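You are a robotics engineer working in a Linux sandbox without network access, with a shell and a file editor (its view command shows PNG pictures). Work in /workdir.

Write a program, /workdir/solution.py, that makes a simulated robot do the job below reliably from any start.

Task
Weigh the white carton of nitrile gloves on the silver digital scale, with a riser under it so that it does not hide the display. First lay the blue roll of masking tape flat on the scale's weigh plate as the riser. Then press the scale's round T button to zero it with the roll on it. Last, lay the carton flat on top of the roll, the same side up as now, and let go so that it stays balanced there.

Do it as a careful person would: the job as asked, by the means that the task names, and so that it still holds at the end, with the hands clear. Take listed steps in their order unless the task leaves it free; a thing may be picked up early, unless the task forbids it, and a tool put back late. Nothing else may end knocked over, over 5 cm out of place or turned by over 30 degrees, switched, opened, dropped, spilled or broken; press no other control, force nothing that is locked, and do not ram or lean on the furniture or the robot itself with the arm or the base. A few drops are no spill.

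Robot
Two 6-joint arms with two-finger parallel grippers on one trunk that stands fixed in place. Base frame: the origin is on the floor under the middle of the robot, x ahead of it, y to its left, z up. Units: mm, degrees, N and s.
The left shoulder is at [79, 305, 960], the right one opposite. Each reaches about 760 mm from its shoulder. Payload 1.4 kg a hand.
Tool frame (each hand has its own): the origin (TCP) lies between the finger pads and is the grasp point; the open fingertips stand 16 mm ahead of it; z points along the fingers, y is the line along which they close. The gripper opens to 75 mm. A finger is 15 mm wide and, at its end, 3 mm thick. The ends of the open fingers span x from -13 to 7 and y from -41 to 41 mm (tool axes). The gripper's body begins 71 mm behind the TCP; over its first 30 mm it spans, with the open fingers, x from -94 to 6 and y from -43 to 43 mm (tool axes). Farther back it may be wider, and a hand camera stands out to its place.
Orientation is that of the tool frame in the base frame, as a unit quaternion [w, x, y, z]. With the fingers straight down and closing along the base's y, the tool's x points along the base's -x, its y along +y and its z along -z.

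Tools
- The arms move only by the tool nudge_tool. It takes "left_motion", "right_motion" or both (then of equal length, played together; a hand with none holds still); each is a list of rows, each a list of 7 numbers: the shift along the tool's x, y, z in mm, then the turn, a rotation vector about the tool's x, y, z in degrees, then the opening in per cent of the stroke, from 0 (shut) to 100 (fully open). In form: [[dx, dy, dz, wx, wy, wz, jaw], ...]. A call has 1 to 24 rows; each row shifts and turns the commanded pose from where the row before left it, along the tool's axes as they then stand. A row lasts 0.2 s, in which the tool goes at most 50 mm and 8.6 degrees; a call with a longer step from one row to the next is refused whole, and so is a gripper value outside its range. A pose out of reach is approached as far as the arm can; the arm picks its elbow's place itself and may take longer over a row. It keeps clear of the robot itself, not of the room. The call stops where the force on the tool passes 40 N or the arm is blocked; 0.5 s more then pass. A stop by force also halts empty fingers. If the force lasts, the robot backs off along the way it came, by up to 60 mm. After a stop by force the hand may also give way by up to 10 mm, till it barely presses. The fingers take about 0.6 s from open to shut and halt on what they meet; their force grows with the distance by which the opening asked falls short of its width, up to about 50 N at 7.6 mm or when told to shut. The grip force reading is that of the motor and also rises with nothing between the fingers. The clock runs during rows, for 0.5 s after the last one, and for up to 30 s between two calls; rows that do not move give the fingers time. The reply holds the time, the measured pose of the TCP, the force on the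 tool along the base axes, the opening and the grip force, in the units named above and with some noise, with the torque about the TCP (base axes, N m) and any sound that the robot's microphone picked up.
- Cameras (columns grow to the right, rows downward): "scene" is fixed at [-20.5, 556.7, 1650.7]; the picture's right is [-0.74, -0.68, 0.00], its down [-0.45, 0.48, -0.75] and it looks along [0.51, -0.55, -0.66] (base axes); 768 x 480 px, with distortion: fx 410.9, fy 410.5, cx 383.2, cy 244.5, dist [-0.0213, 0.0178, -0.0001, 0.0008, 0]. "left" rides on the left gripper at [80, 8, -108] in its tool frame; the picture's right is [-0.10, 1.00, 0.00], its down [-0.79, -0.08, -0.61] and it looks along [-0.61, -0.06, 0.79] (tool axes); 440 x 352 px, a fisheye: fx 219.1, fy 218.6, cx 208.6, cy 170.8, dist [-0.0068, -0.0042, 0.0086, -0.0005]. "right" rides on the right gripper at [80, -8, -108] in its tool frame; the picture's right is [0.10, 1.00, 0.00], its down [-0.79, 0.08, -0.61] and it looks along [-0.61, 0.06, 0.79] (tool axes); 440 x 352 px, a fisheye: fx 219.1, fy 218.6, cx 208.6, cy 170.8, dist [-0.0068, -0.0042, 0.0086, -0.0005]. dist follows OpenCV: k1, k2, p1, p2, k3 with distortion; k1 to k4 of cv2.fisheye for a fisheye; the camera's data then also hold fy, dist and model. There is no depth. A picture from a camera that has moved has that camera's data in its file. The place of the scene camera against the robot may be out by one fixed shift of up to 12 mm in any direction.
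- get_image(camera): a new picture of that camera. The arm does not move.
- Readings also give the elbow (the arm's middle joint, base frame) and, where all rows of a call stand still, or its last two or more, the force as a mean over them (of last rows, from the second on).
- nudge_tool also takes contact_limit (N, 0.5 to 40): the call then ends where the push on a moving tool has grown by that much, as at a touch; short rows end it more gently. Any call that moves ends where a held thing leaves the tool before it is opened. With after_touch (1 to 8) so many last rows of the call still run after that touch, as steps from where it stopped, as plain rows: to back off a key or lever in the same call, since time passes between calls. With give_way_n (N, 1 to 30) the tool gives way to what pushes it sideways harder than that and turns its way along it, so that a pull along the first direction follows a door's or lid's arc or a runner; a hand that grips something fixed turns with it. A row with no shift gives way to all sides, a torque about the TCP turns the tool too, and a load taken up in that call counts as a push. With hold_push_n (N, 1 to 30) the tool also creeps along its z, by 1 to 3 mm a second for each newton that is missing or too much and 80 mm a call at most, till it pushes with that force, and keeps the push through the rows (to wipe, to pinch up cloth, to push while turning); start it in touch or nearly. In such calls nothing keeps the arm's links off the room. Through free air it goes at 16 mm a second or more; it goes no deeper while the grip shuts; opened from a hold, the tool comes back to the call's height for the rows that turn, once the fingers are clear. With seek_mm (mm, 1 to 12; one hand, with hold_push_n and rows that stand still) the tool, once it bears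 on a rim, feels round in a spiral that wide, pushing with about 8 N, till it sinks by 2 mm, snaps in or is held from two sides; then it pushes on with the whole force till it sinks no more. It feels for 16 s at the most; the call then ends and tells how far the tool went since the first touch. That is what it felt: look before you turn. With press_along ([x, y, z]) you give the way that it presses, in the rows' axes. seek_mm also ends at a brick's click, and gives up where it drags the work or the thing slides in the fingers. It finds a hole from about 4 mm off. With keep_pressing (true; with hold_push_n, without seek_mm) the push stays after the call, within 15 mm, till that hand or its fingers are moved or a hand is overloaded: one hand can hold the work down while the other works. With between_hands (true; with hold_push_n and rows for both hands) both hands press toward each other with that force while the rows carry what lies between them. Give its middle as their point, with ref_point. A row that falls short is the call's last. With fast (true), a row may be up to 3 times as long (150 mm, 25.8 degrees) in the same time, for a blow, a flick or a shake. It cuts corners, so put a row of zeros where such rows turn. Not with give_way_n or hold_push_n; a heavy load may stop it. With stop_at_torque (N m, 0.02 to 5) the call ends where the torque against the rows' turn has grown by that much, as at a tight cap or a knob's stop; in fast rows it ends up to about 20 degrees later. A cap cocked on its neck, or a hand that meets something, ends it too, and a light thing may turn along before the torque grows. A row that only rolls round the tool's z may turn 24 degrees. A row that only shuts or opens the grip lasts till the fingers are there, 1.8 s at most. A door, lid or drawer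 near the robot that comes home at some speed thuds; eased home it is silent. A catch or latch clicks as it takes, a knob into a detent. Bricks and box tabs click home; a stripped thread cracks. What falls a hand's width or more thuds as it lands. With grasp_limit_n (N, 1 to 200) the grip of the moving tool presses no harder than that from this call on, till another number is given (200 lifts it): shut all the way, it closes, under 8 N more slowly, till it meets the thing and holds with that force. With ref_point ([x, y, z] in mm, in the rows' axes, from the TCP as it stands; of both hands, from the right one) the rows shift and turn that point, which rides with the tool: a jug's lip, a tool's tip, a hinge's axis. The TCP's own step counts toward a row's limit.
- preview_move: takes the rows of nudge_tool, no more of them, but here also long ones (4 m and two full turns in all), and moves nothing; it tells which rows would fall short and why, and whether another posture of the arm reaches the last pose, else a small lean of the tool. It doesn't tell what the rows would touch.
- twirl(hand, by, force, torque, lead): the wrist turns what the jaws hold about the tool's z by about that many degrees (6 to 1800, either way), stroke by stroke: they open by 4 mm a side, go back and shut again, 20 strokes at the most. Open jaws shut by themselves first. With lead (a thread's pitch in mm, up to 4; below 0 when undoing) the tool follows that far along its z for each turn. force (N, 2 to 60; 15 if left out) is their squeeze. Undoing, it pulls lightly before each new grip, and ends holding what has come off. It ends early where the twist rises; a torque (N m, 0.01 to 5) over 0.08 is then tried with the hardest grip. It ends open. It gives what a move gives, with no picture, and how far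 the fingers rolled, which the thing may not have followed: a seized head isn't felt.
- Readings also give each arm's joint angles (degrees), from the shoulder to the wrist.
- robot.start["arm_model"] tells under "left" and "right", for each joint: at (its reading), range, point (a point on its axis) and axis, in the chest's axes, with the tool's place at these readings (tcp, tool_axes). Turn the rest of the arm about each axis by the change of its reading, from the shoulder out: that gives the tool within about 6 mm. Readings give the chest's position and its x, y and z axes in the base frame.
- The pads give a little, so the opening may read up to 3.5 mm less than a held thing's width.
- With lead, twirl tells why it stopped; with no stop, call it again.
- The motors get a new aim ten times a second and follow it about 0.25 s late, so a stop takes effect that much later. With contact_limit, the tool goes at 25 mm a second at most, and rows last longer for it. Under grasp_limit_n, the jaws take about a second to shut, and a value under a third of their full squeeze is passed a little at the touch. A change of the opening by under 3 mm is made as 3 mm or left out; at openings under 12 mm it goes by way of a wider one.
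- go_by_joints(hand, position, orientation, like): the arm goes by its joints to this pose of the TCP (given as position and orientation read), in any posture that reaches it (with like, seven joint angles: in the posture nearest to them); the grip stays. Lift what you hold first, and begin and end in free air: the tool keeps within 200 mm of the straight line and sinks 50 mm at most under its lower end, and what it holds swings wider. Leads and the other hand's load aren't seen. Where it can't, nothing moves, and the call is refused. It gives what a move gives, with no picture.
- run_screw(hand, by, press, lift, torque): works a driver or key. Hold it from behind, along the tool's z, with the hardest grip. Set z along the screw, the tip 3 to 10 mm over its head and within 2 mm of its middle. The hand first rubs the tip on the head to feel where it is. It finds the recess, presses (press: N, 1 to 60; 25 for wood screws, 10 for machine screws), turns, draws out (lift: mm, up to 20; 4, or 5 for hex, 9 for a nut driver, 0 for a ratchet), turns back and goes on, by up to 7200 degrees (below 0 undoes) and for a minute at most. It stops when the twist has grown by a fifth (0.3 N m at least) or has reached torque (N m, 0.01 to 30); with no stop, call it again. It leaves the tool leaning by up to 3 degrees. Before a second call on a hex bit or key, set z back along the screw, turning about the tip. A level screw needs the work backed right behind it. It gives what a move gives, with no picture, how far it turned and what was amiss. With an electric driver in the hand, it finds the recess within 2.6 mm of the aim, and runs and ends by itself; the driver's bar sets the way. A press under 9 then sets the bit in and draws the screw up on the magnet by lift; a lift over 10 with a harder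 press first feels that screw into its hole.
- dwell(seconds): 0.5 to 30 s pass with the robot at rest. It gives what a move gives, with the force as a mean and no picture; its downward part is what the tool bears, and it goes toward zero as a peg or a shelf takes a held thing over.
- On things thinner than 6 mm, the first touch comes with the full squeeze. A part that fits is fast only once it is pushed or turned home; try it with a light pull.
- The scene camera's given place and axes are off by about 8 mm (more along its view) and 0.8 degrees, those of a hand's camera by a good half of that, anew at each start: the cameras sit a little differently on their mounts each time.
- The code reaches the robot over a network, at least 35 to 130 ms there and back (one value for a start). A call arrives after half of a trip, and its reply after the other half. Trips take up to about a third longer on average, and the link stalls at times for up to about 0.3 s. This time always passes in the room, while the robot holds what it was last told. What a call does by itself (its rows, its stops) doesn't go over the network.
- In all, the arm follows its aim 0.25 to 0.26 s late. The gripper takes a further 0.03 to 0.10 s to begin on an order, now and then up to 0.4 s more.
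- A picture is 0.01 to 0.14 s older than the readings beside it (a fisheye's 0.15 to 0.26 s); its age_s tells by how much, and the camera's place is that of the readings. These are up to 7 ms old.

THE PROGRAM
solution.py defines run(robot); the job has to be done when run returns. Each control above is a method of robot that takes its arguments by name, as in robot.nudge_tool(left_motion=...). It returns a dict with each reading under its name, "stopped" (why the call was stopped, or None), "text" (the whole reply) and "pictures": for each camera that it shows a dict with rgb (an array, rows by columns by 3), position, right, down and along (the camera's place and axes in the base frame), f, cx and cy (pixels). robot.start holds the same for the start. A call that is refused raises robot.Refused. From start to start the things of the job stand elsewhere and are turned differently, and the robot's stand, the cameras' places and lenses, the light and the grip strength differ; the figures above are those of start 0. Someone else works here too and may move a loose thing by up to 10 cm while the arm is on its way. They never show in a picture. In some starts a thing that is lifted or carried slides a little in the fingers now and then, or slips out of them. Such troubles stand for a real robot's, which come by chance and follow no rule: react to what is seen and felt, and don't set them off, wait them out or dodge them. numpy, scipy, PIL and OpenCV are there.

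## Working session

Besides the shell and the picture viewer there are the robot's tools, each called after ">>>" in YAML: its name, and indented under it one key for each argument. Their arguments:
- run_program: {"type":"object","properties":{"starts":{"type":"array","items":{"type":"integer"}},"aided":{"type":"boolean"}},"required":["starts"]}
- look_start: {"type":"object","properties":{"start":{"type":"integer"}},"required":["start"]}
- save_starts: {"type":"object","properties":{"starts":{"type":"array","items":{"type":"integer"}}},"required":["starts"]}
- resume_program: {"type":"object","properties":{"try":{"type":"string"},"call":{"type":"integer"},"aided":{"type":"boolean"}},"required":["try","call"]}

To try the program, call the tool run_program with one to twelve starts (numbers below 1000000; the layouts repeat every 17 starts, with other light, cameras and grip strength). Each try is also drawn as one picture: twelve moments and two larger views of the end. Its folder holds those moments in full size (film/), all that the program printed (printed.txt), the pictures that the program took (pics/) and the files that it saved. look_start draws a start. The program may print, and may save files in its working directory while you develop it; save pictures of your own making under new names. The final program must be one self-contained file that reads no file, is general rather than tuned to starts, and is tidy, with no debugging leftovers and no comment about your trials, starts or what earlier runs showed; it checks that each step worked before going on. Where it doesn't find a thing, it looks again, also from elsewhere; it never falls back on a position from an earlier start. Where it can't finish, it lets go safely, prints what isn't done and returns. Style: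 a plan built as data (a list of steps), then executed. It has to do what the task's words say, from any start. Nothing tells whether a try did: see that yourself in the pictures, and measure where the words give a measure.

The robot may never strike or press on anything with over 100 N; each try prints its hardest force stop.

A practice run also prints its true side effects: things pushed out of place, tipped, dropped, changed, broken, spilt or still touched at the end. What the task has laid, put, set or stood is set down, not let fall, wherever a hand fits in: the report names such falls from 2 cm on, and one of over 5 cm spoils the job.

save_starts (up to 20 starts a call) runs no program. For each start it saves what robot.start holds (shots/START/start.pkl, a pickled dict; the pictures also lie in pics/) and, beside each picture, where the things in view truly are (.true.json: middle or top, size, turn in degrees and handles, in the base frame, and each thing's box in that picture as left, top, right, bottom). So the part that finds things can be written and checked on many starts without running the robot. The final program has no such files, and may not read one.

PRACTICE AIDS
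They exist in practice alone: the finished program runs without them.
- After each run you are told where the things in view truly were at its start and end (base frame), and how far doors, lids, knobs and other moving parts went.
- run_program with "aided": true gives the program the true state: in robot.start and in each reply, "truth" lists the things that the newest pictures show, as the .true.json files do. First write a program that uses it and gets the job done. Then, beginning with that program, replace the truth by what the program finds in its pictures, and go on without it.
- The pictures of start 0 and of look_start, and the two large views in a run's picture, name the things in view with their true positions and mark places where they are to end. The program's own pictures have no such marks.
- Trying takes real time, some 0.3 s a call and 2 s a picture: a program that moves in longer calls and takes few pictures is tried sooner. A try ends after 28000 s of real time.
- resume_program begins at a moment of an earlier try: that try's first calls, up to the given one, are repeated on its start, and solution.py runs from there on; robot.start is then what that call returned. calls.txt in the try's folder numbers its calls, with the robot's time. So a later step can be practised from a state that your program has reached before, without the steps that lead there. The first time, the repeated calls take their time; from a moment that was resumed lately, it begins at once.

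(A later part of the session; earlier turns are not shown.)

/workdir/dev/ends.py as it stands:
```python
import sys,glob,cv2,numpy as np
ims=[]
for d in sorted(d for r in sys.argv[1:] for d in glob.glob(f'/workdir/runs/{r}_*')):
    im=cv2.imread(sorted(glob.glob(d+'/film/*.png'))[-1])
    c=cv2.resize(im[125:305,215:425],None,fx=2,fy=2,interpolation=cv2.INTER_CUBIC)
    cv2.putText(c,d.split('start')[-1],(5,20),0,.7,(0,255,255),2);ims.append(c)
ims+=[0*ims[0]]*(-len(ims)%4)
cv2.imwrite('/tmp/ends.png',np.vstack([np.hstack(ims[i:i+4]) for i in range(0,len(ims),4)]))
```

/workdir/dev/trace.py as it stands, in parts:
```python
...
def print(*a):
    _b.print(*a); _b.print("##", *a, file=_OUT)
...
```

```bash
cd /workdir; cat > /tmp/xm2.py <<'E'
import glob,cv2,numpy as np,sys
ds=sorted(glob.glob('/workdir/runs/040_*'))
cols=[]
for d in ds:
    ims=[]
    for fn in sorted(glob.glob(d+'/x_*.png')):
        im=cv2.imread(fn,0)
        im=im.T[::-1,::-1]
        im=cv2.normalize(im,None,0,255,cv2.NORM_MINMAX)
        im=cv2.cvtColor(im,cv2.COLOR_GRAY2BGR)[10:-10]
        cv2.putText(im,fn.split('/')[-1][2:-4],(1,10),0,.38,(0,255,255),1);ims.append(im)
    ims+=[0*ims[0]]*(20-len(ims))
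    head=np.zeros((20,ims[0].shape[1],3),np.uint8);cv2.putText(head,d.split('start')[-1],(1,15),0,.55,(0,255,255),1)
    cols.append(np.vstack([head]+ims))
cv2.imwrite('/tmp/x.png',np.hstack(cols));print(np.hstack(cols).shape)
E
python3 /tmp/xm2.py
```

```text
(1520, 1470, 3)
```

View /tmp/x.png

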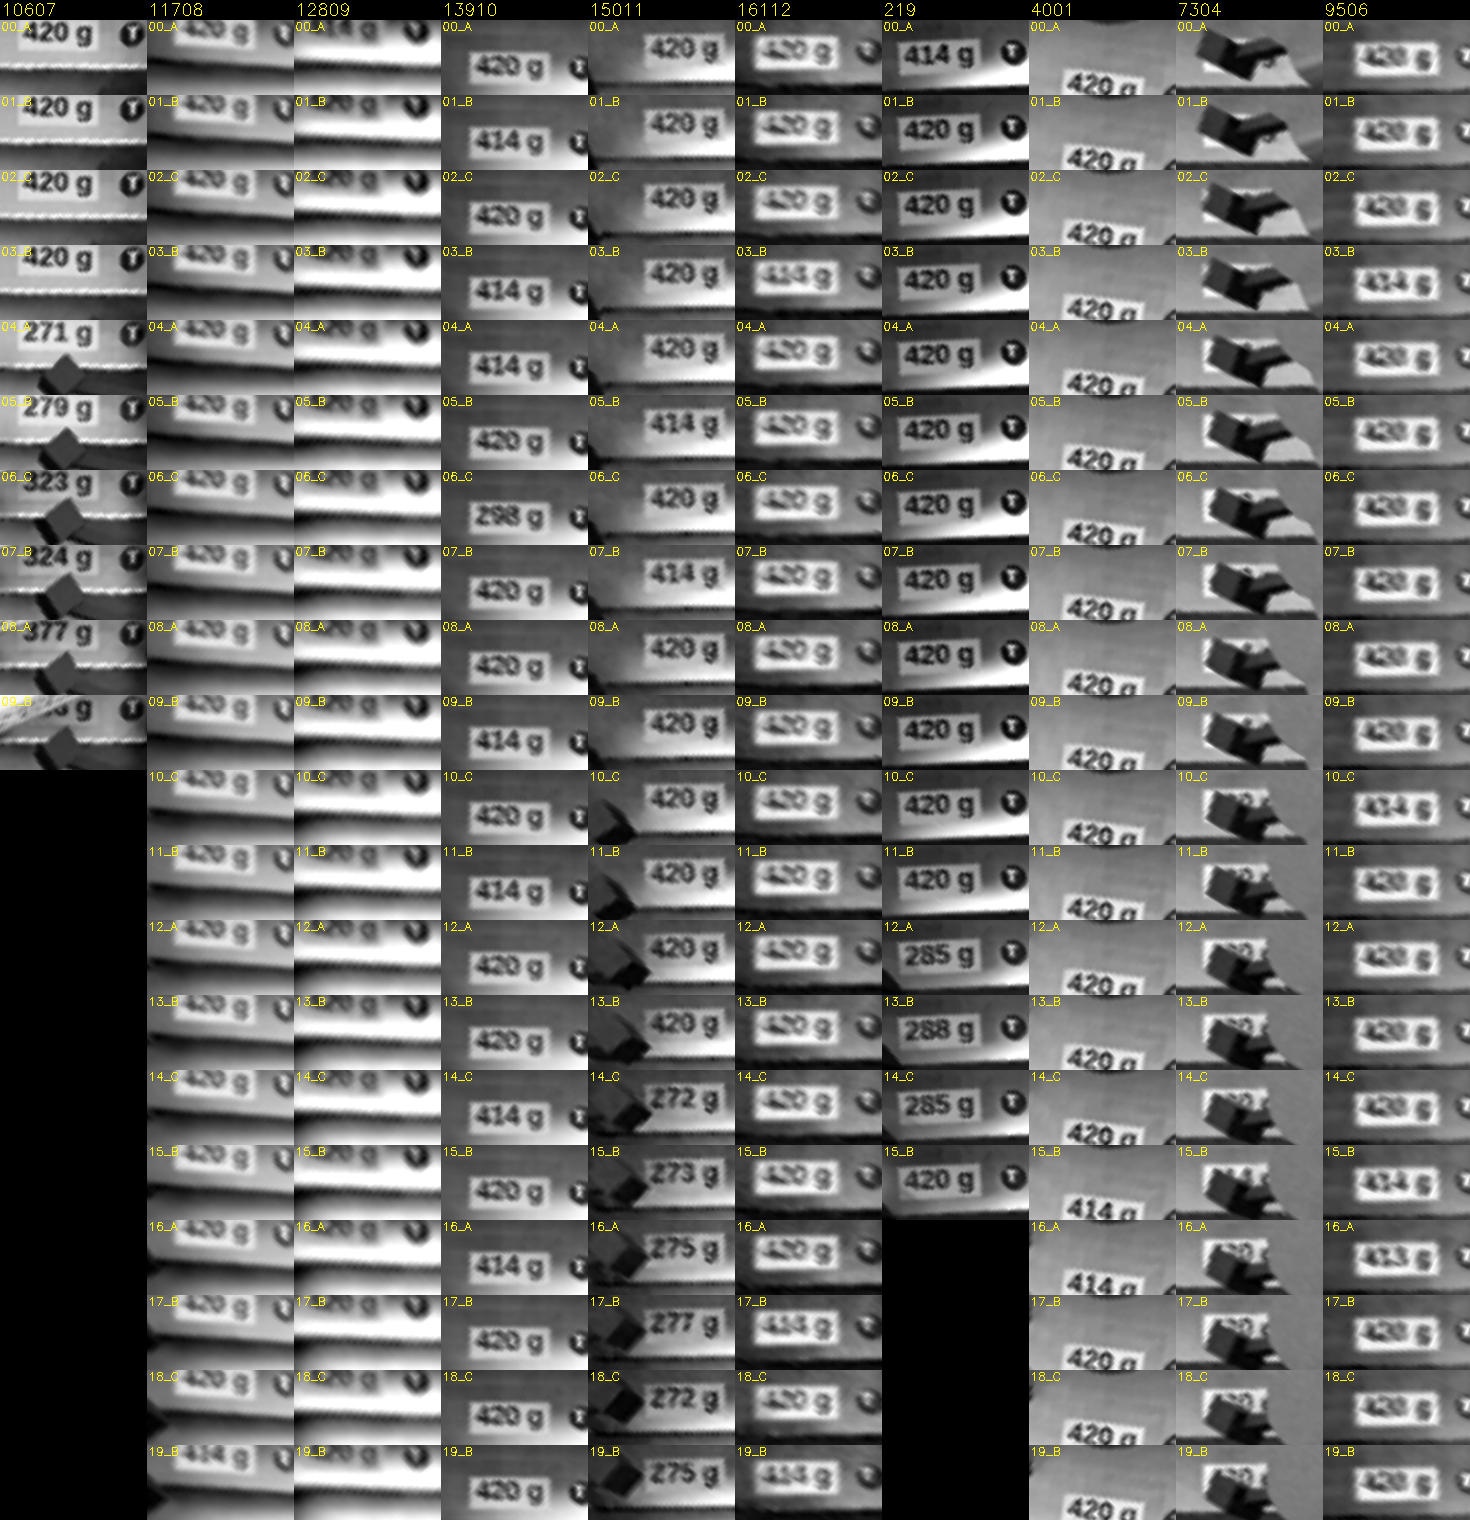

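```bash
cd /workdir; cmp solution.py solution_final_b.py && cmp solution.py runs/038_start4001/solution.py && echo "final restored"; for s in 170001 170056 170128 170197 170235 340000 340019 340037 340057 340076 340096 340117; do ls -d runs/*_start$s shots/$s 2>/dev/null; done; echo checked
```

```text
final restored
checked
```

>>> run_program:
  starts: [170001,170056,170128,170197,170235,340000,340019,340037,340057,340076,340096,340117]

```text
start 170001: the program ran to its end; ended at 174 s after 131 calls; force stops 0; side effects: none; picture: runs/041_start170001/film.png
truly, at the start (base frame, mm): masking tape middle [487.0, 403.0, 952.0], turned -7.0 degrees; digital scale pan top [588.0, 123.0, 958.0], turned -90.0 degrees; digital scale tare button middle [484.0, 68.0, 959.0], slid to -0.0 (shut 0.0, open 2.0); box of nitrile gloves middle [590.0, -170.0, 1098.0], turned -90.0 degrees; bolt middle [516.0, -141.0, 960.0], turned -96.0 degrees; bolt middle [528.0, -137.0, 953.0], turned -94.0 degrees; bolt middle [538.0, -138.0, 960.0], turned -97.0 degrees; raw timing cover middle [228.0, -684.0, 735.0], turned -93.0 degrees; bolt middle [560.0, -137.0, 953.0], turned -70.0 degrees; digital scale middle [570.0, 123.0, 949.0], turned -90.0 degrees; parts bin middle [590.0, -170.0, 1002.0], turned -90.0 degrees; bolt middle [575.0, -136.0, 956.0], turned -89.0 degrees; bolt middle [589.0, -137.0, 953.0], turned -105.0 degrees; bolt middle [599.0, -139.0, 959.0], turned -112.0 degrees; bolt middle [622.0, -137.0, 953.0], turned -86.0 degrees
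truly, at the end (base frame, mm): masking tape middle [591.0, 122.0, 970.0], turned -33.0 degrees; digital scale pan top [588.0, 123.0, 958.0], turned -90.0 degrees; digital scale tare button middle [484.0, 68.0, 959.0], slid to -0.0 (shut 0.0, open 2.0); box of nitrile gloves middle [591.0, 125.0, 1016.0], turned -91.0 degrees; parts bin middle [590.0, -170.0, 1002.0], turned -90.0 degrees; digital scale middle [570.0, 123.0, 949.0], turned -90.0 degrees; bolt middle [575.0, -136.0, 956.0], turned -89.0 degrees; bolt middle [589.0, -137.0, 953.0], turned -105.0 degrees; bolt middle [599.0, -139.0, 959.0], turned -112.0 degrees; bolt middle [622.0, -137.0, 953.0], turned -86.0 degrees; raw timing cover middle [228.0, -684.0, 735.0], turned -93.0 degrees; bolt middle [647.0, -138.0, 953.0], turned -110.0 degrees
truly, parts that move: digital scale tare button slides from 0 (shut) to 2 (open) mm: -0 at the start, -0 to 2 on the way, -0 at the end
While trying to lay the roll on the weigh plate: the left arm was stopped (stopped in row 13 (left hand): the held thing left the tool; the commanded pose is now the measured one).
This has not worked yet: lay the roll on the weigh plate.
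Done: the carton lies on the roll on the zeroed scale.

start 170056: the program ran to its end; ended at 145 s after 108 calls; force stops 0; side effects: none; picture: runs/041_start170056/film.png
truly, at the start (base frame, mm): masking tape middle [493.0, 200.0, 952.0], turned 26.0 degrees; digital scale pan top [515.0, -10.0, 958.0], turned -90.0 degrees; digital scale tare button middle [411.0, -65.0, 959.0], slid to -0.0 (shut 0.0, open 2.0); box of nitrile gloves middle [590.0, -270.0, 1098.0], turned -90.0 degrees; bolt middle [502.0, -303.0, 953.0], turned 75.0 degrees; bolt middle [516.0, -303.0, 958.0], turned 82.0 degrees; bolt middle [529.0, -303.0, 953.0], turned 95.0 degrees; bolt middle [497.0, -238.0, 953.0], turned -109.0 degrees; bolt middle [537.0, -299.0, 961.0], turned 78.0 degrees; bolt middle [516.0, -241.0, 960.0], turned -96.0 degrees; bolt middle [562.0, -302.0, 953.0], turned 66.0 degrees; bolt middle [528.0, -237.0, 953.0], turned -94.0 degrees; bolt middle [538.0, -238.0, 960.0], turned -97.0 degrees; bolt middle [572.0, -305.0, 958.0], turned 86.0 degrees; bolt middle [560.0, -237.0, 953.0], turned -70.0 degrees; bolt middle [575.0, -236.0, 956.0], turned -89.0 degrees
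truly, at the end (base frame, mm): masking tape middle [517.0, -10.0, 970.0], turned 8.0 degrees; digital scale pan top [515.0, -10.0, 958.0], turned -90.0 degrees; digital scale tare button middle [411.0, -65.0, 959.0], slid to -0.0 (shut 0.0, open 2.0); box of nitrile gloves middle [511.0, -10.0, 1016.0], turned -91.0 degrees; bolt middle [502.0, -303.0, 953.0], turned 75.0 degrees; bolt middle [516.0, -303.0, 958.0], turned 82.0 degrees; bolt middle [529.0, -303.0, 953.0], turned 95.0 degrees; bolt middle [537.0, -299.0, 961.0], turned 78.0 degrees; bolt middle [497.0, -238.0, 953.0], turned -109.0 degrees; bolt middle [515.0, -241.0, 959.0], turned -96.0 degrees; bolt middle [562.0, -302.0, 953.0], turned 66.0 degrees; bolt middle [528.0, -237.0, 953.0], turned -94.0 degrees; bolt middle [572.0, -305.0, 958.0], turned 86.0 degrees; bolt middle [538.0, -238.0, 960.0], turned -97.0 degrees; bolt middle [592.0, -303.0, 953.0], turned 86.0 degrees; bolt middle [560.0, -237.0, 953.0], turned -70.0 degrees
truly, parts that move: digital scale tare button slides from 0 (shut) to 2 (open) mm: -0 at the start, -0 to 2 on the way, -0 at the end
Done: the carton lies on the roll on the zeroed scale.

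start 170128: the program ran to its end; ended at 157 s after 105 calls; force stops 0; side effects: none; picture: runs/041_start170128/film.png
truly, at the start (base frame, mm): masking tape middle [622.0, 190.0, 952.0], turned 8.0 degrees; digital scale pan top [581.0, -60.0, 958.0], turned -90.0 degrees; digital scale tare button middle [477.0, -115.0, 959.0], slid to -0.0 (shut 0.0, open 2.0); box of nitrile gloves middle [640.0, -320.0, 1098.0], turned -90.0 degrees; bolt middle [579.0, -353.0, 953.0], turned 95.0 degrees; bolt middle [587.0, -349.0, 961.0], turned 78.0 degrees; parts bin middle [640.0, -320.0, 1002.0], turned -90.0 degrees; digital scale middle [563.0, -60.0, 949.0], turned -90.0 degrees
truly, at the end (base frame, mm): masking tape middle [579.0, -64.0, 970.0], turned -4.0 degrees; digital scale pan top [581.0, -60.0, 958.0], turned -90.0 degrees; digital scale tare button middle [477.0, -115.0, 959.0], slid to -0.0 (shut 0.0, open 2.0); box of nitrile gloves middle [577.0, -66.0, 1016.0], turned -88.0 degrees; bolt middle [579.0, -353.0, 953.0], turned 95.0 degrees; bolt middle [587.0, -349.0, 961.0], turned 78.0 degrees; parts bin middle [640.0, -320.0, 1002.0], turned -90.0 degrees; digital scale middle [563.0, -60.0, 949.0], turned -90.0 degrees
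truly, parts that move: digital scale tare button slides from 0 (shut) to 2 (open) mm: -0 at the start, -0 to 2 on the way, -0 at the end
Done: the carton lies on the roll on the zeroed scale.

start 170197: the program ran to its end; ended at 144 s after 105 calls; force stops 0; side effects: none; picture: runs/041_start170197/film.png
truly, at the start (base frame, mm): masking tape middle [555.0, 234.0, 952.0], turned 140.0 degrees; digital scale pan top [538.0, -22.0, 958.0], turned -90.0 degrees; digital scale tare button middle [434.0, -77.0, 959.0], slid to -0.0 (shut 0.0, open 2.0); box of nitrile gloves middle [540.0, -320.0, 1098.0], turned -90.0 degrees; bolt middle [466.0, -353.0, 958.0], turned 82.0 degrees; bolt middle [479.0, -353.0, 953.0], turned 95.0 degrees; bolt middle [487.0, -349.0, 961.0], turned 78.0 degrees; bolt middle [447.0, -288.0, 953.0], turned -109.0 degrees; bolt middle [466.0, -291.0, 960.0], turned -96.0 degrees; bolt middle [512.0, -352.0, 953.0], turned 66.0 degrees; bolt middle [478.0, -287.0, 953.0], turned -94.0 degrees; bolt middle [522.0, -355.0, 958.0], turned 86.0 degrees; bolt middle [488.0, -288.0, 960.0], turned -97.0 degrees; bolt middle [510.0, -287.0, 953.0], turned -70.0 degrees; parts bin middle [540.0, -320.0, 1002.0], turned -90.0 degrees; bolt middle [525.0, -286.0, 956.0], turned -89.0 degrees
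truly, at the end (base frame, mm): masking tape middle [539.0, -21.0, 970.0], turned 129.0 degrees; digital scale pan top [538.0, -22.0, 958.0], turned -90.0 degrees; digital scale tare button middle [434.0, -77.0, 959.0], slid to -0.0 (shut 0.0, open 2.0); box of nitrile gloves middle [538.0, -18.0, 1016.0], turned -88.0 degrees; bolt middle [452.0, -353.0, 953.0], turned 75.0 degrees; bolt middle [466.0, -353.0, 958.0], turned 82.0 degrees; bolt middle [479.0, -353.0, 953.0], turned 95.0 degrees; bolt middle [447.0, -288.0, 953.0], turned -109.0 degrees; bolt middle [487.0, -349.0, 961.0], turned 78.0 degrees; bolt middle [465.0, -291.0, 959.0], turned -96.0 degrees; bolt middle [478.0, -287.0, 953.0], turned -94.0 degrees; bolt middle [512.0, -352.0, 953.0], turned 66.0 degrees; bolt middle [488.0, -288.0, 960.0], turned -97.0 degrees; bolt middle [522.0, -355.0, 958.0], turned 86.0 degrees; bolt middle [510.0, -287.0, 953.0], turned -70.0 degrees; bolt middle [542.0, -353.0, 953.0], turned 86.0 degrees
truly, parts that move: digital scale tare button slides from 0 (shut) to 2 (open) mm: -0 at the start, -0 to 2 on the way, -0 at the end
Done: the carton lies on the roll on the zeroed scale.

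start 170235: the program ran to its end; ended at 184 s after 132 calls; force stops 0; side effects: none; picture: runs/041_start170235/film.png
truly, at the start (base frame, mm): masking tape middle [711.0, 111.0, 952.0], turned -38.0 degrees; digital scale pan top [676.0, -160.0, 958.0], turned -90.0 degrees; digital scale tare button middle [572.0, -215.0, 959.0], slid to -0.0 (shut 0.0, open 2.0); box of nitrile gloves middle [640.0, -420.0, 1098.0], turned -90.0 degrees; bolt middle [566.0, -391.0, 960.0], turned -96.0 degrees; bolt middle [578.0, -387.0, 953.0], turned -94.0 degrees; bolt middle [588.0, -388.0, 960.0], turned -97.0 degrees; bolt middle [566.0, -453.0, 958.0], turned 82.0 degrees; bolt middle [610.0, -387.0, 953.0], turned -70.0 degrees; bolt middle [579.0, -453.0, 953.0], turned 95.0 degrees; bolt middle [587.0, -449.0, 961.0], turned 78.0 degrees; bolt middle [625.0, -386.0, 956.0], turned -89.0 degrees; bolt middle [612.0, -452.0, 953.0], turned 66.0 degrees; bolt middle [639.0, -387.0, 953.0], turned -105.0 degrees; bolt middle [622.0, -455.0, 958.0], turned 86.0 degrees; bolt middle [649.0, -389.0, 959.0], turned -112.0 degrees
truly, at the end (base frame, mm): masking tape middle [679.0, -162.0, 970.0], turned -112.0 degrees; digital scale pan top [676.0, -160.0, 958.0], turned -90.0 degrees; digital scale tare button middle [572.0, -215.0, 959.0], slid to -0.0 (shut 0.0, open 2.0); box of nitrile gloves middle [675.0, -166.0, 1016.0], turned -87.0 degrees; bolt middle [565.0, -391.0, 959.0], turned -96.0 degrees; bolt middle [566.0, -453.0, 958.0], turned 82.0 degrees; bolt middle [578.0, -387.0, 953.0], turned -95.0 degrees; bolt middle [588.0, -388.0, 960.0], turned -97.0 degrees; bolt middle [579.0, -453.0, 953.0], turned 95.0 degrees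; bolt middle [587.0, -449.0, 961.0], turned 78.0 degrees; bolt middle [610.0, -387.0, 953.0], turned -70.0 degrees; bolt middle [612.0, -452.0, 953.0], turned 66.0 degrees; bolt middle [625.0, -387.0, 956.0], turned -89.0 degrees; bolt middle [622.0, -455.0, 958.0], turned 86.0 degrees; bolt middle [639.0, -387.0, 953.0], turned -104.0 degrees; parts bin middle [640.0, -420.0, 1002.0], turned -90.0 degrees
truly, parts that move: digital scale tare button slides from 0 (shut) to 2 (open) mm: -0 at the start, -0 to 0.3 on the way, -0 at the end
Done: the carton lies on the roll on the zeroed scale.

start 340000: the program ran to its end; ended at 143 s after 103 calls; force stops 0; side effects: none; picture: runs/041_start340000/film.png
truly, at the start (base frame, mm): masking tape middle [620.0, 244.0, 952.0], turned 101.0 degrees; digital scale pan top [588.0, 70.0, 958.0], turned -90.0 degrees; digital scale tare button middle [484.0, 15.0, 959.0], slid to -0.0 (shut 0.0, open 2.0); box of nitrile gloves middle [590.0, -220.0, 1098.0], turned -90.0 degrees; bolt middle [537.0, -249.0, 961.0], turned 78.0 degrees; parts bin middle [590.0, -220.0, 1002.0], turned -90.0 degrees; raw timing cover middle [228.0, -734.0, 735.0], turned -93.0 degrees; digital scale middle [570.0, 70.0, 949.0], turned -90.0 degrees
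truly, at the end (base frame, mm): masking tape middle [589.0, 67.0, 970.0], turned 89.0 degrees; digital scale pan top [588.0, 70.0, 958.0], turned -90.0 degrees; digital scale tare button middle [484.0, 15.0, 959.0], slid to -0.0 (shut 0.0, open 2.0); box of nitrile gloves middle [586.0, 67.0, 1016.0], turned -89.0 degrees; bolt middle [537.0, -249.0, 961.0], turned 78.0 degrees; parts bin middle [590.0, -220.0, 1002.0], turned -90.0 degrees; digital scale middle [570.0, 70.0, 949.0], turned -90.0 degrees
truly, parts that move: digital scale tare button slides from 0 (shut) to 2 (open) mm: -0 at the start, -0 to 2 on the way, -0 at the end
Done: the carton lies on the roll on the zeroed scale.

start 340019: the program ran to its end; ended at 167 s after 117 calls; force stops 0; side effects: none; picture: runs/041_start340019/film.png
truly, at the start (base frame, mm): masking tape middle [572.0, 141.0, 952.0], turned -157.0 degrees; digital scale pan top [588.0, -40.0, 958.0], turned -90.0 degrees; digital scale tare button middle [484.0, -95.0, 959.0], slid to -0.0 (shut 0.0, open 2.0); box of nitrile gloves middle [590.0, -270.0, 1098.0], turned -90.0 degrees; bolt middle [516.0, -303.0, 958.0], turned 82.0 degrees; bolt middle [516.0, -241.0, 960.0], turned -96.0 degrees; bolt middle [528.0, -237.0, 953.0], turned -94.0 degrees; bolt middle [572.0, -305.0, 958.0], turned 86.0 degrees; bolt middle [538.0, -238.0, 960.0], turned -97.0 degrees; bolt middle [560.0, -237.0, 953.0], turned -70.0 degrees; bolt middle [592.0, -303.0, 953.0], turned 86.0 degrees; bolt middle [575.0, -236.0, 956.0], turned -89.0 degrees; bolt middle [606.0, -302.0, 953.0], turned 97.0 degrees; parts bin middle [590.0, -270.0, 1002.0], turned -90.0 degrees; bolt middle [589.0, -237.0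, 953.0], turned -105.0 degrees; bolt middle [599.0, -239.0, 959.0], turned -112.0 degrees
truly, at the end (base frame, mm): masking tape middle [588.0, -34.0, 970.0], turned -169.0 degrees; digital scale pan top [588.0, -40.0, 958.0], turned -90.0 degrees; digital scale tare button middle [484.0, -95.0, 959.0], slid to -0.0 (shut 0.0, open 2.0); box of nitrile gloves middle [586.0, -36.0, 1016.0], turned -87.0 degrees; bolt middle [516.0, -303.0, 958.0], turned 82.0 degrees; bolt middle [515.0, -241.0, 959.0], turned -96.0 degrees; bolt middle [528.0, -237.0, 953.0], turned -94.0 degrees; bolt middle [572.0, -305.0, 958.0], turned 86.0 degrees; bolt middle [538.0, -238.0, 960.0], turned -97.0 degrees; bolt middle [592.0, -303.0, 953.0], turned 86.0 degrees; bolt middle [560.0, -237.0, 953.0], turned -70.0 degrees; parts bin middle [590.0, -270.0, 1002.0], turned -90.0 degrees; bolt middle [606.0, -302.0, 953.0], turned 97.0 degrees; bolt middle [575.0, -236.0, 956.0], turned -89.0 degrees; bolt middle [589.0, -237.0, 953.0], turned -105.0 degrees; bolt middle [621.0, -302.0, 953.0], turned 107.0 degrees
truly, parts that move: digital scale tare button slides from 0 (shut) to 2 (open) mm: -0 at the start, -0 to 1.8 on the way, -0 at the end
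Done: the carton lies on the roll on the zeroed scale.

start 340037: the program ran to its end; ended at 199 s after 156 calls; force stops 0; side effects: none; picture: runs/041_start340037/film.png
truly, at the start (base frame, mm): masking tape middle [506.0, 324.0, 952.0], turned -45.0 degrees; digital scale pan top [588.0, 131.0, 958.0], turned -90.0 degrees; digital scale tare button middle [484.0, 76.0, 959.0], slid to -0.0 (shut 0.0, open 2.0); box of nitrile gloves middle [590.0, -170.0, 1098.0], turned -90.0 degrees; bolt middle [516.0, -203.0, 958.0], turned 82.0 degrees; bolt middle [537.0, -199.0, 961.0], turned 78.0 degrees; bolt middle [572.0, -205.0, 958.0], turned 86.0 degrees; bolt middle [592.0, -203.0, 953.0], turned 86.0 degrees; raw timing cover middle [228.0, -684.0, 735.0], turned -93.0 degrees; digital scale middle [570.0, 131.0, 949.0], turned -90.0 degrees; parts bin middle [590.0, -170.0, 1002.0], turned -90.0 degrees; chip brush middle [-20.0, -630.0, 759.0], turned -87.0 degrees
truly, at the end (base frame, mm): masking tape middle [590.0, 136.0, 970.0], turned -63.0 degrees; digital scale pan top [588.0, 131.0, 958.0], turned -90.0 degrees; digital scale tare button middle [484.0, 76.0, 959.0], slid to -0.0 (shut 0.0, open 2.0); box of nitrile gloves middle [589.0, 135.0, 1016.0], turned -89.0 degrees; bolt middle [516.0, -203.0, 958.0], turned 82.0 degrees; bolt middle [537.0, -199.0, 961.0], turned 78.0 degrees; bolt middle [572.0, -205.0, 958.0], turned 86.0 degrees; bolt middle [592.0, -203.0, 953.0], turned 86.0 degrees; bolt middle [606.0, -202.0, 953.0], turned 97.0 degrees; parts bin middle [590.0, -170.0, 1002.0], turned -90.0 degrees; digital scale middle [570.0, 131.0, 949.0], turned -90.0 degrees; bolt middle [621.0, -202.0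, 953.0], turned 107.0 degrees; raw timing cover middle [228.0, -684.0, 735.0], turned -93.0 degrees; bolt middle [678.0, -203.0, 953.0], turned 94.0 degrees
truly, parts that move: digital scale tare button slides from 0 (shut) to 2 (open) mm: -0 at the start, -0 to 2 on the way, -0 at the end
While trying to zero the scale with its T button: the roll has shifted.
This has not worked yet: zero the scale with its T button.
Done: the carton lies on the roll on the zeroed scale.

start 340057: the program ran to its end; ended at 152 s after 109 calls; force stops 0; side effects: none; picture: runs/041_start340057/film.png
truly, at the start (base frame, mm): masking tape middle [618.0, 379.0, 952.0], turned -141.0 degrees; digital scale pan top [599.0, 90.0, 958.0], turned -90.0 degrees; digital scale tare button middle [495.0, 35.0, 959.0], slid to -0.0 (shut 0.0, open 2.0); box of nitrile gloves middle [690.0, -170.0, 1098.0], turned -90.0 degrees; bolt middle [616.0, -203.0, 958.0], turned 82.0 degrees; bolt middle [629.0, -203.0, 953.0], turned 95.0 degrees; bolt middle [637.0, -199.0, 961.0], turned 78.0 degrees; digital scale middle [581.0, 90.0, 949.0], turned -90.0 degrees; bolt middle [662.0, -202.0, 953.0], turned 66.0 degrees; bolt middle [672.0, -205.0, 958.0], turned 86.0 degrees; bolt middle [692.0, -203.0, 953.0], turned 86.0 degrees; bolt middle [706.0, -202.0, 953.0], turned 97.0 degrees; raw timing cover middle [328.0, -684.0, 735.0], turned -93.0 degrees; parts bin middle [690.0, -170.0, 1002.0], turned -90.0 degrees
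truly, at the end (base frame, mm): masking tape middle [599.0, 92.0, 970.0], turned -151.0 degrees; digital scale pan top [599.0, 90.0, 958.0], turned -90.0 degrees; digital scale tare button middle [495.0, 35.0, 959.0], slid to -0.0 (shut 0.0, open 2.0); box of nitrile gloves middle [595.0, 93.0, 1016.0], turned -85.0 degrees; bolt middle [616.0, -203.0, 958.0], turned 82.0 degrees; bolt middle [629.0, -203.0, 953.0], turned 95.0 degrees; bolt middle [637.0, -199.0, 961.0], turned 78.0 degrees; bolt middle [662.0, -202.0, 953.0], turned 66.0 degrees; raw timing cover middle [328.0, -684.0, 735.0], turned -93.0 degrees; bolt middle [672.0, -205.0, 958.0], turned 86.0 degrees; chip brush middle [80.0, -630.0, 759.0], turned -87.0 degrees; digital scale middle [581.0, 90.0, 949.0], turned -90.0 degrees; bolt middle [692.0, -203.0, 953.0], turned 86.0 degrees
truly, parts that move: digital scale tare button slides from 0 (shut) to 2 (open) mm: -0 at the start, -0 to 2 on the way, -0 at the end
Done: the carton lies on the roll on the zeroed scale.

start 340076: the program ran to its end; ended at 143 s after 105 calls; force stops 0; side effects: none; picture: runs/041_start340076/film.png
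truly, at the start (base frame, mm): masking tape middle [569.0, 210.0, 952.0], turned 63.0 degrees; digital scale pan top [503.0, -10.0, 958.0], turned -90.0 degrees; digital scale tare button middle [399.0, -65.0, 959.0], slid to -0.0 (shut 0.0, open 2.0); box of nitrile gloves middle [540.0, -270.0, 1098.0], turned -90.0 degrees; bolt middle [452.0, -303.0, 953.0], turned 75.0 degrees; bolt middle [466.0, -303.0, 958.0], turned 82.0 degrees; bolt middle [479.0, -303.0, 953.0], turned 95.0 degrees; bolt middle [487.0, -299.0, 961.0], turned 78.0 degrees; bolt middle [512.0, -302.0, 953.0], turned 66.0 degrees; bolt middle [447.0, -238.0, 953.0], turned -109.0 degrees; bolt middle [522.0, -305.0, 958.0], turned 86.0 degrees; bolt middle [466.0, -241.0, 960.0], turned -96.0 degrees; bolt middle [478.0, -237.0, 953.0], turned -94.0 degrees; bolt middle [488.0, -238.0, 960.0], turned -97.0 degrees; bolt middle [542.0, -303.0, 953.0], turned 86.0 degrees; bolt middle [510.0, -237.0, 953.0], turned -70.0 degrees
truly, at the end (base frame, mm): masking tape middle [502.0, -12.0, 970.0], turned 37.0 degrees; digital scale pan top [503.0, -10.0, 958.0], turned -90.0 degrees; digital scale tare button middle [399.0, -65.0, 959.0], slid to -0.0 (shut 0.0, open 2.0); box of nitrile gloves middle [501.0, -10.0, 1016.0], turned -89.0 degrees; bolt middle [452.0, -303.0, 953.0], turned 75.0 degrees; bolt middle [466.0, -303.0, 958.0], turned 82.0 degrees; bolt middle [479.0, -303.0, 953.0], turned 95.0 degrees; bolt middle [487.0, -299.0, 961.0], turned 78.0 degrees; bolt middle [447.0, -238.0, 953.0], turned -109.0 degrees; bolt middle [512.0, -302.0, 953.0], turned 66.0 degrees; bolt middle [465.0, -241.0, 959.0], turned -96.0 degrees; bolt middle [522.0, -305.0, 958.0], turned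 86.0 degrees; bolt middle [478.0, -237.0, 953.0], turned -94.0 degrees; bolt middle [488.0, -238.0, 960.0], turned -97.0 degrees; bolt middle [542.0, -303.0, 953.0], turned 86.0 degrees; bolt middle [510.0, -237.0, 953.0], turned -70.0 degrees
truly, parts that move: digital scale tare button slides from 0 (shut) to 2 (open) mm: -0 at the start, -0 to 1.9 on the way, -0 at the end
Done: the carton lies on the roll on the zeroed scale.

start 340096: the program ran to its end; ended at 158 s after 111 calls; force stops 0; side effects: none; picture: runs/041_start340096/film.png
truly, at the start (base frame, mm): masking tape middle [577.0, 254.0, 952.0], turned -157.0 degrees; digital scale pan top [588.0, -10.0, 958.0], turned -90.0 degrees; digital scale tare button middle [484.0, -65.0, 959.0], slid to -0.0 (shut 0.0, open 2.0); box of nitrile gloves middle [690.0, -270.0, 1098.0], turned -90.0 degrees; bolt middle [616.0, -241.0, 960.0], turned -96.0 degrees; bolt middle [628.0, -237.0, 953.0], turned -94.0 degrees; bolt middle [637.0, -299.0, 961.0], turned 78.0 degrees; bolt middle [638.0, -238.0, 960.0], turned -97.0 degrees; bolt middle [660.0, -237.0, 953.0], turned -70.0 degrees; bolt middle [675.0, -236.0, 956.0], turned -89.0 degrees; bolt middle [689.0, -237.0, 953.0], turned -105.0 degrees; digital scale middle [570.0, -10.0, 949.0], turned -90.0 degrees; parts bin middle [690.0, -270.0, 1002.0], turned -90.0 degrees; bolt middle [699.0, -239.0, 959.0], turned -112.0 degrees; bolt middle [722.0, -237.0, 953.0], turned -86.0 degrees
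truly, at the end (base frame, mm): masking tape middle [581.0, -7.0, 970.0], turned -178.0 degrees; digital scale pan top [588.0, -10.0, 958.0], turned -90.0 degrees; digital scale tare button middle [484.0, -65.0, 959.0], slid to -0.0 (shut 0.0, open 2.0); box of nitrile gloves middle [588.0, -9.0, 1016.0], turned -86.0 degrees; bolt middle [637.0, -299.0, 961.0], turned 78.0 degrees; bolt middle [615.0, -241.0, 959.0], turned -96.0 degrees; bolt middle [628.0, -237.0, 953.0], turned -94.0 degrees; bolt middle [638.0, -238.0, 960.0], turned -97.0 degrees; bolt middle [660.0, -237.0, 953.0], turned -70.0 degrees; bolt middle [675.0, -236.0, 956.0], turned -89.0 degrees; parts bin middle [690.0, -270.0, 1002.0], turned -90.0 degrees; bolt middle [689.0, -237.0, 953.0], turned -105.0 degrees; bolt middle [699.0, -239.0, 959.0], turned -111.0 degrees; bolt middle [722.0, -237.0, 953.0], turned -86.0 degrees
truly, parts that move: digital scale tare button slides from 0 (shut) to 2 (open) mm: -0 at the start, -0 to 1.2 on the way, -0 at the end
Done: the carton lies on the roll on the zeroed scale.

start 340117: the program ran to its end; ended at 169 s after 118 calls; force stops 0; side effects: none; picture: runs/041_start340117/film.png
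truly, at the start (base frame, mm): masking tape middle [506.0, 216.0, 952.0], turned -128.0 degrees; digital scale pan top [551.0, -10.0, 958.0], turned -90.0 degrees; digital scale tare button middle [447.0, -65.0, 959.0], slid to -0.0 (shut 0.0, open 2.0); box of nitrile gloves middle [640.0, -270.0, 1098.0], turned -90.0 degrees; bolt middle [552.0, -303.0, 953.0], turned 75.0 degrees; bolt middle [547.0, -238.0, 953.0], turned -109.0 degrees; bolt middle [566.0, -303.0, 958.0], turned 82.0 degrees; bolt middle [566.0, -241.0, 960.0], turned -96.0 degrees; bolt middle [578.0, -237.0, 953.0], turned -94.0 degrees; bolt middle [587.0, -299.0, 961.0], turned 78.0 degrees; bolt middle [588.0, -238.0, 960.0], turned -97.0 degrees; bolt middle [612.0, -302.0, 953.0], turned 66.0 degrees; bolt middle [610.0, -237.0, 953.0], turned -70.0 degrees; bolt middle [622.0, -305.0, 958.0], turned 86.0 degrees; bolt middle [625.0, -236.0, 956.0], turned -89.0 degrees; parts bin middle [640.0, -270.0, 1002.0], turned -90.0 degrees
truly, at the end (base frame, mm): masking tape middle [551.0, -13.0, 970.0], turned -138.0 degrees; digital scale pan top [551.0, -10.0, 958.0], turned -90.0 degrees; digital scale tare button middle [447.0, -65.0, 959.0], slid to -0.0 (shut 0.0, open 2.0); box of nitrile gloves middle [550.0, -14.0, 1016.0], turned -93.0 degrees; bolt middle [552.0, -303.0, 953.0], turned 75.0 degrees; bolt middle [566.0, -303.0, 958.0], turned 82.0 degrees; bolt middle [547.0, -238.0, 953.0], turned -109.0 degrees; bolt middle [587.0, -299.0, 961.0], turned 78.0 degrees; bolt middle [565.0, -241.0, 959.0], turned -96.0 degrees; bolt middle [612.0, -302.0, 953.0], turned 66.0 degrees; bolt middle [578.0, -237.0, 953.0], turned -94.0 degrees; bolt middle [588.0, -238.0,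 960.0], turned -97.0 degrees; bolt middle [622.0, -305.0, 958.0], turned 86.0 degrees; bolt middle [610.0, -237.0, 953.0], turned -70.0 degrees; bolt middle [642.0, -303.0, 953.0], turned 86.0 degrees; parts bin middle [640.0, -270.0, 1002.0], turned -90.0 degrees
truly, parts that move: digital scale tare button slides from 0 (shut) to 2 (open) mm: -0 at the start, -0 to 1.4 on the way, -0 at the end
Done: the carton lies on the roll on the zeroed scale.
```

```bash
cd /workdir/dev; python3 ends.py 041; cd ../runs; python3 - <<'E'
import glob,cv2,numpy as np
ims=[]
for d in sorted(glob.glob('041_*')):
    im=cv2.imread(sorted(glob.glob(d+'/pics/*.png'))[-1])
    im=cv2.resize(im,(440,352))
    cv2.putText(im,d.split('start')[-1],(5,20),0,.7,(0,255,255),2);ims.append(im)
cv2.imwrite('/tmp/last.png',np.vstack([np.hstack(ims[i:i+4]) for i in range(0,12,4)]))
E
```

```text
(no output)
```

View /tmp/ends.png

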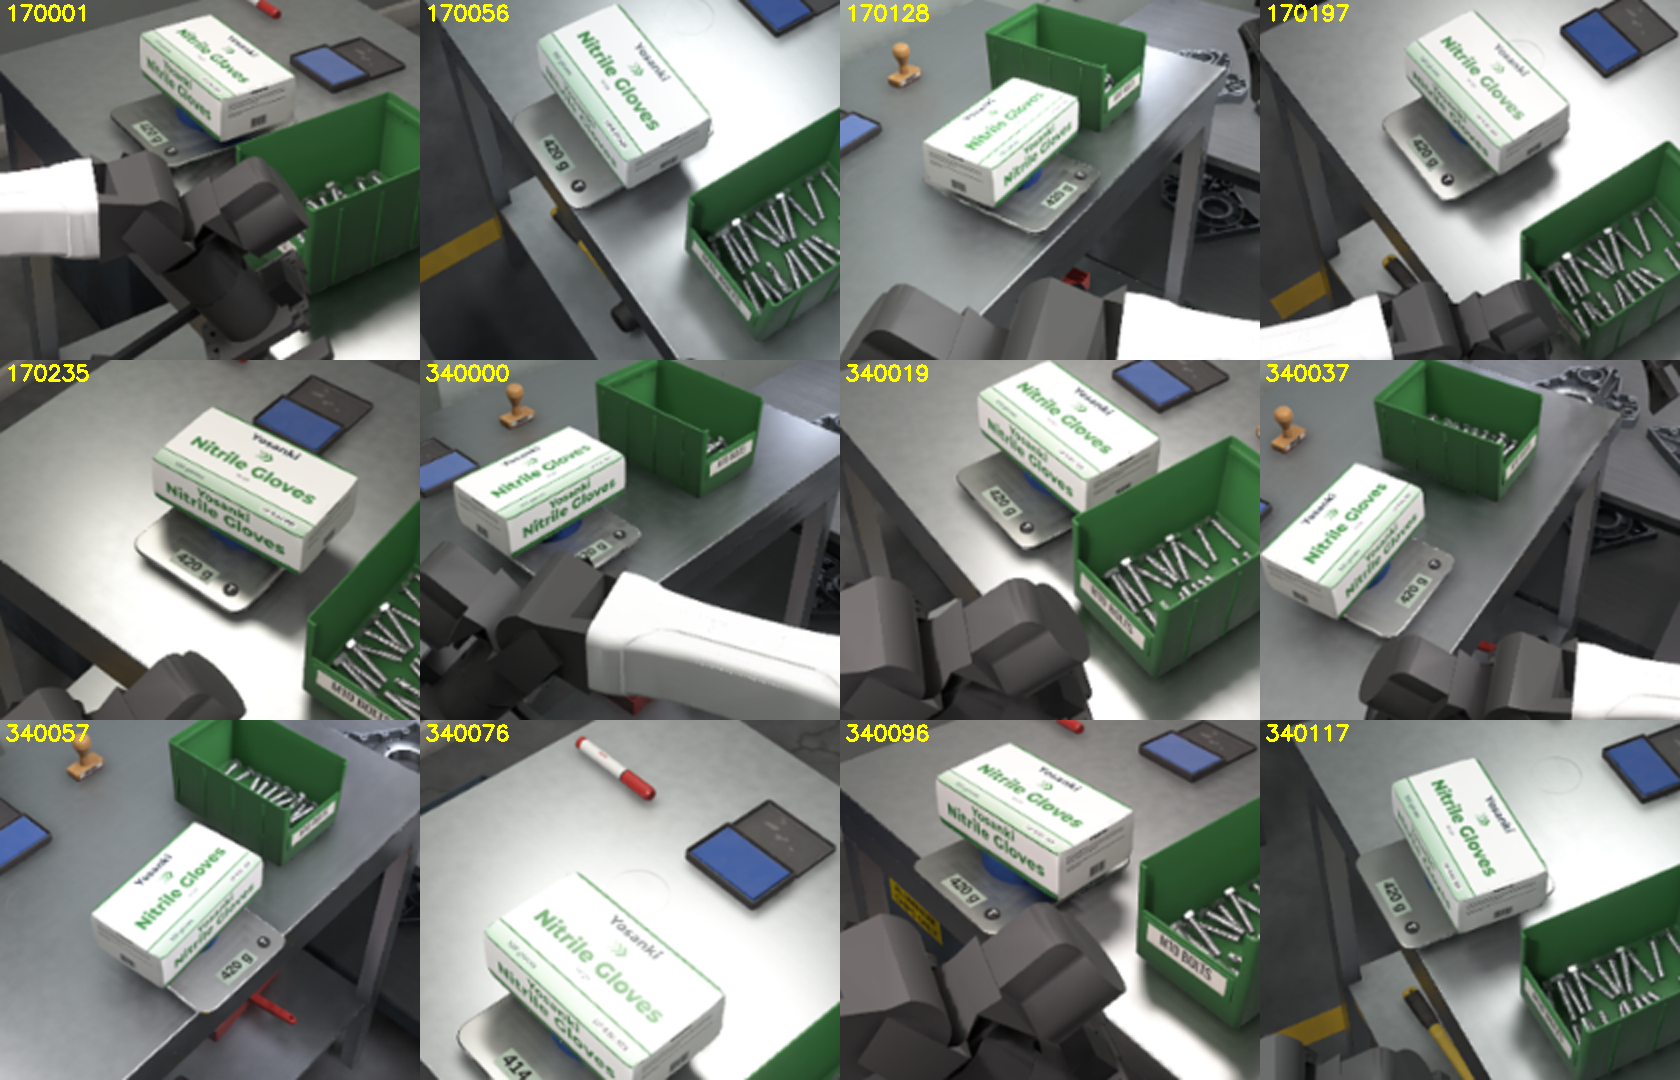

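View /tmp/last.png

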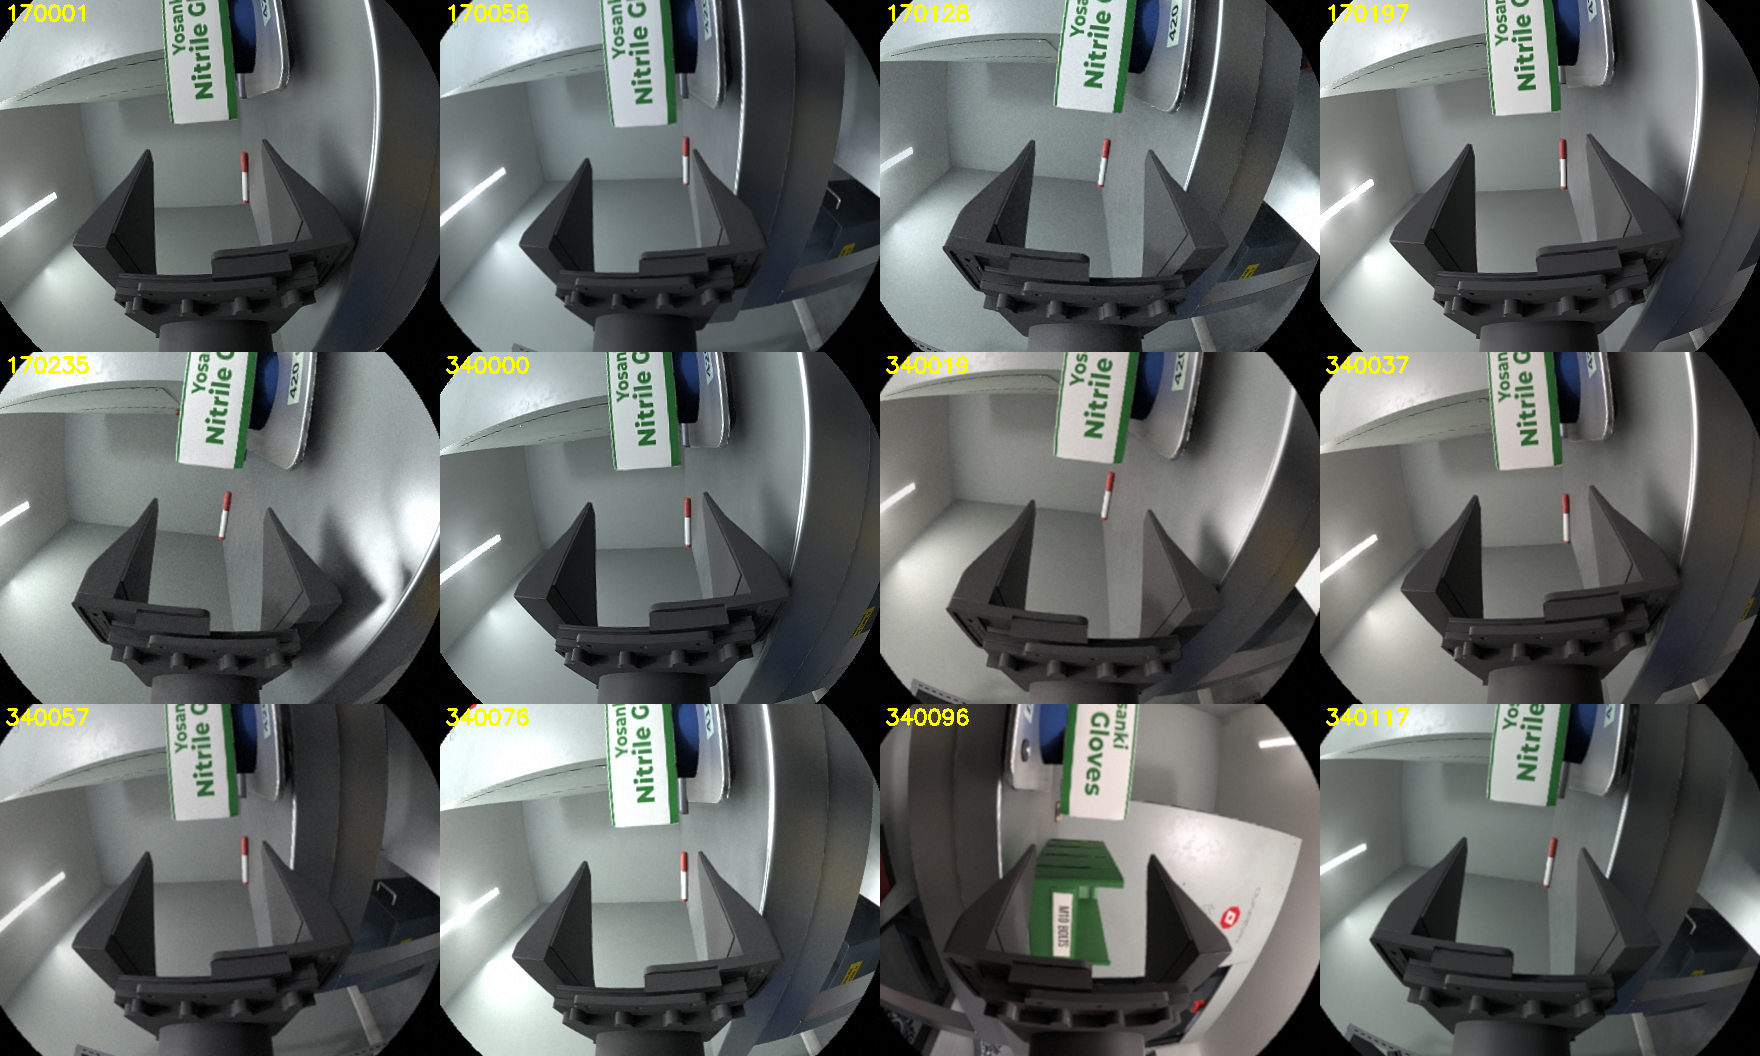

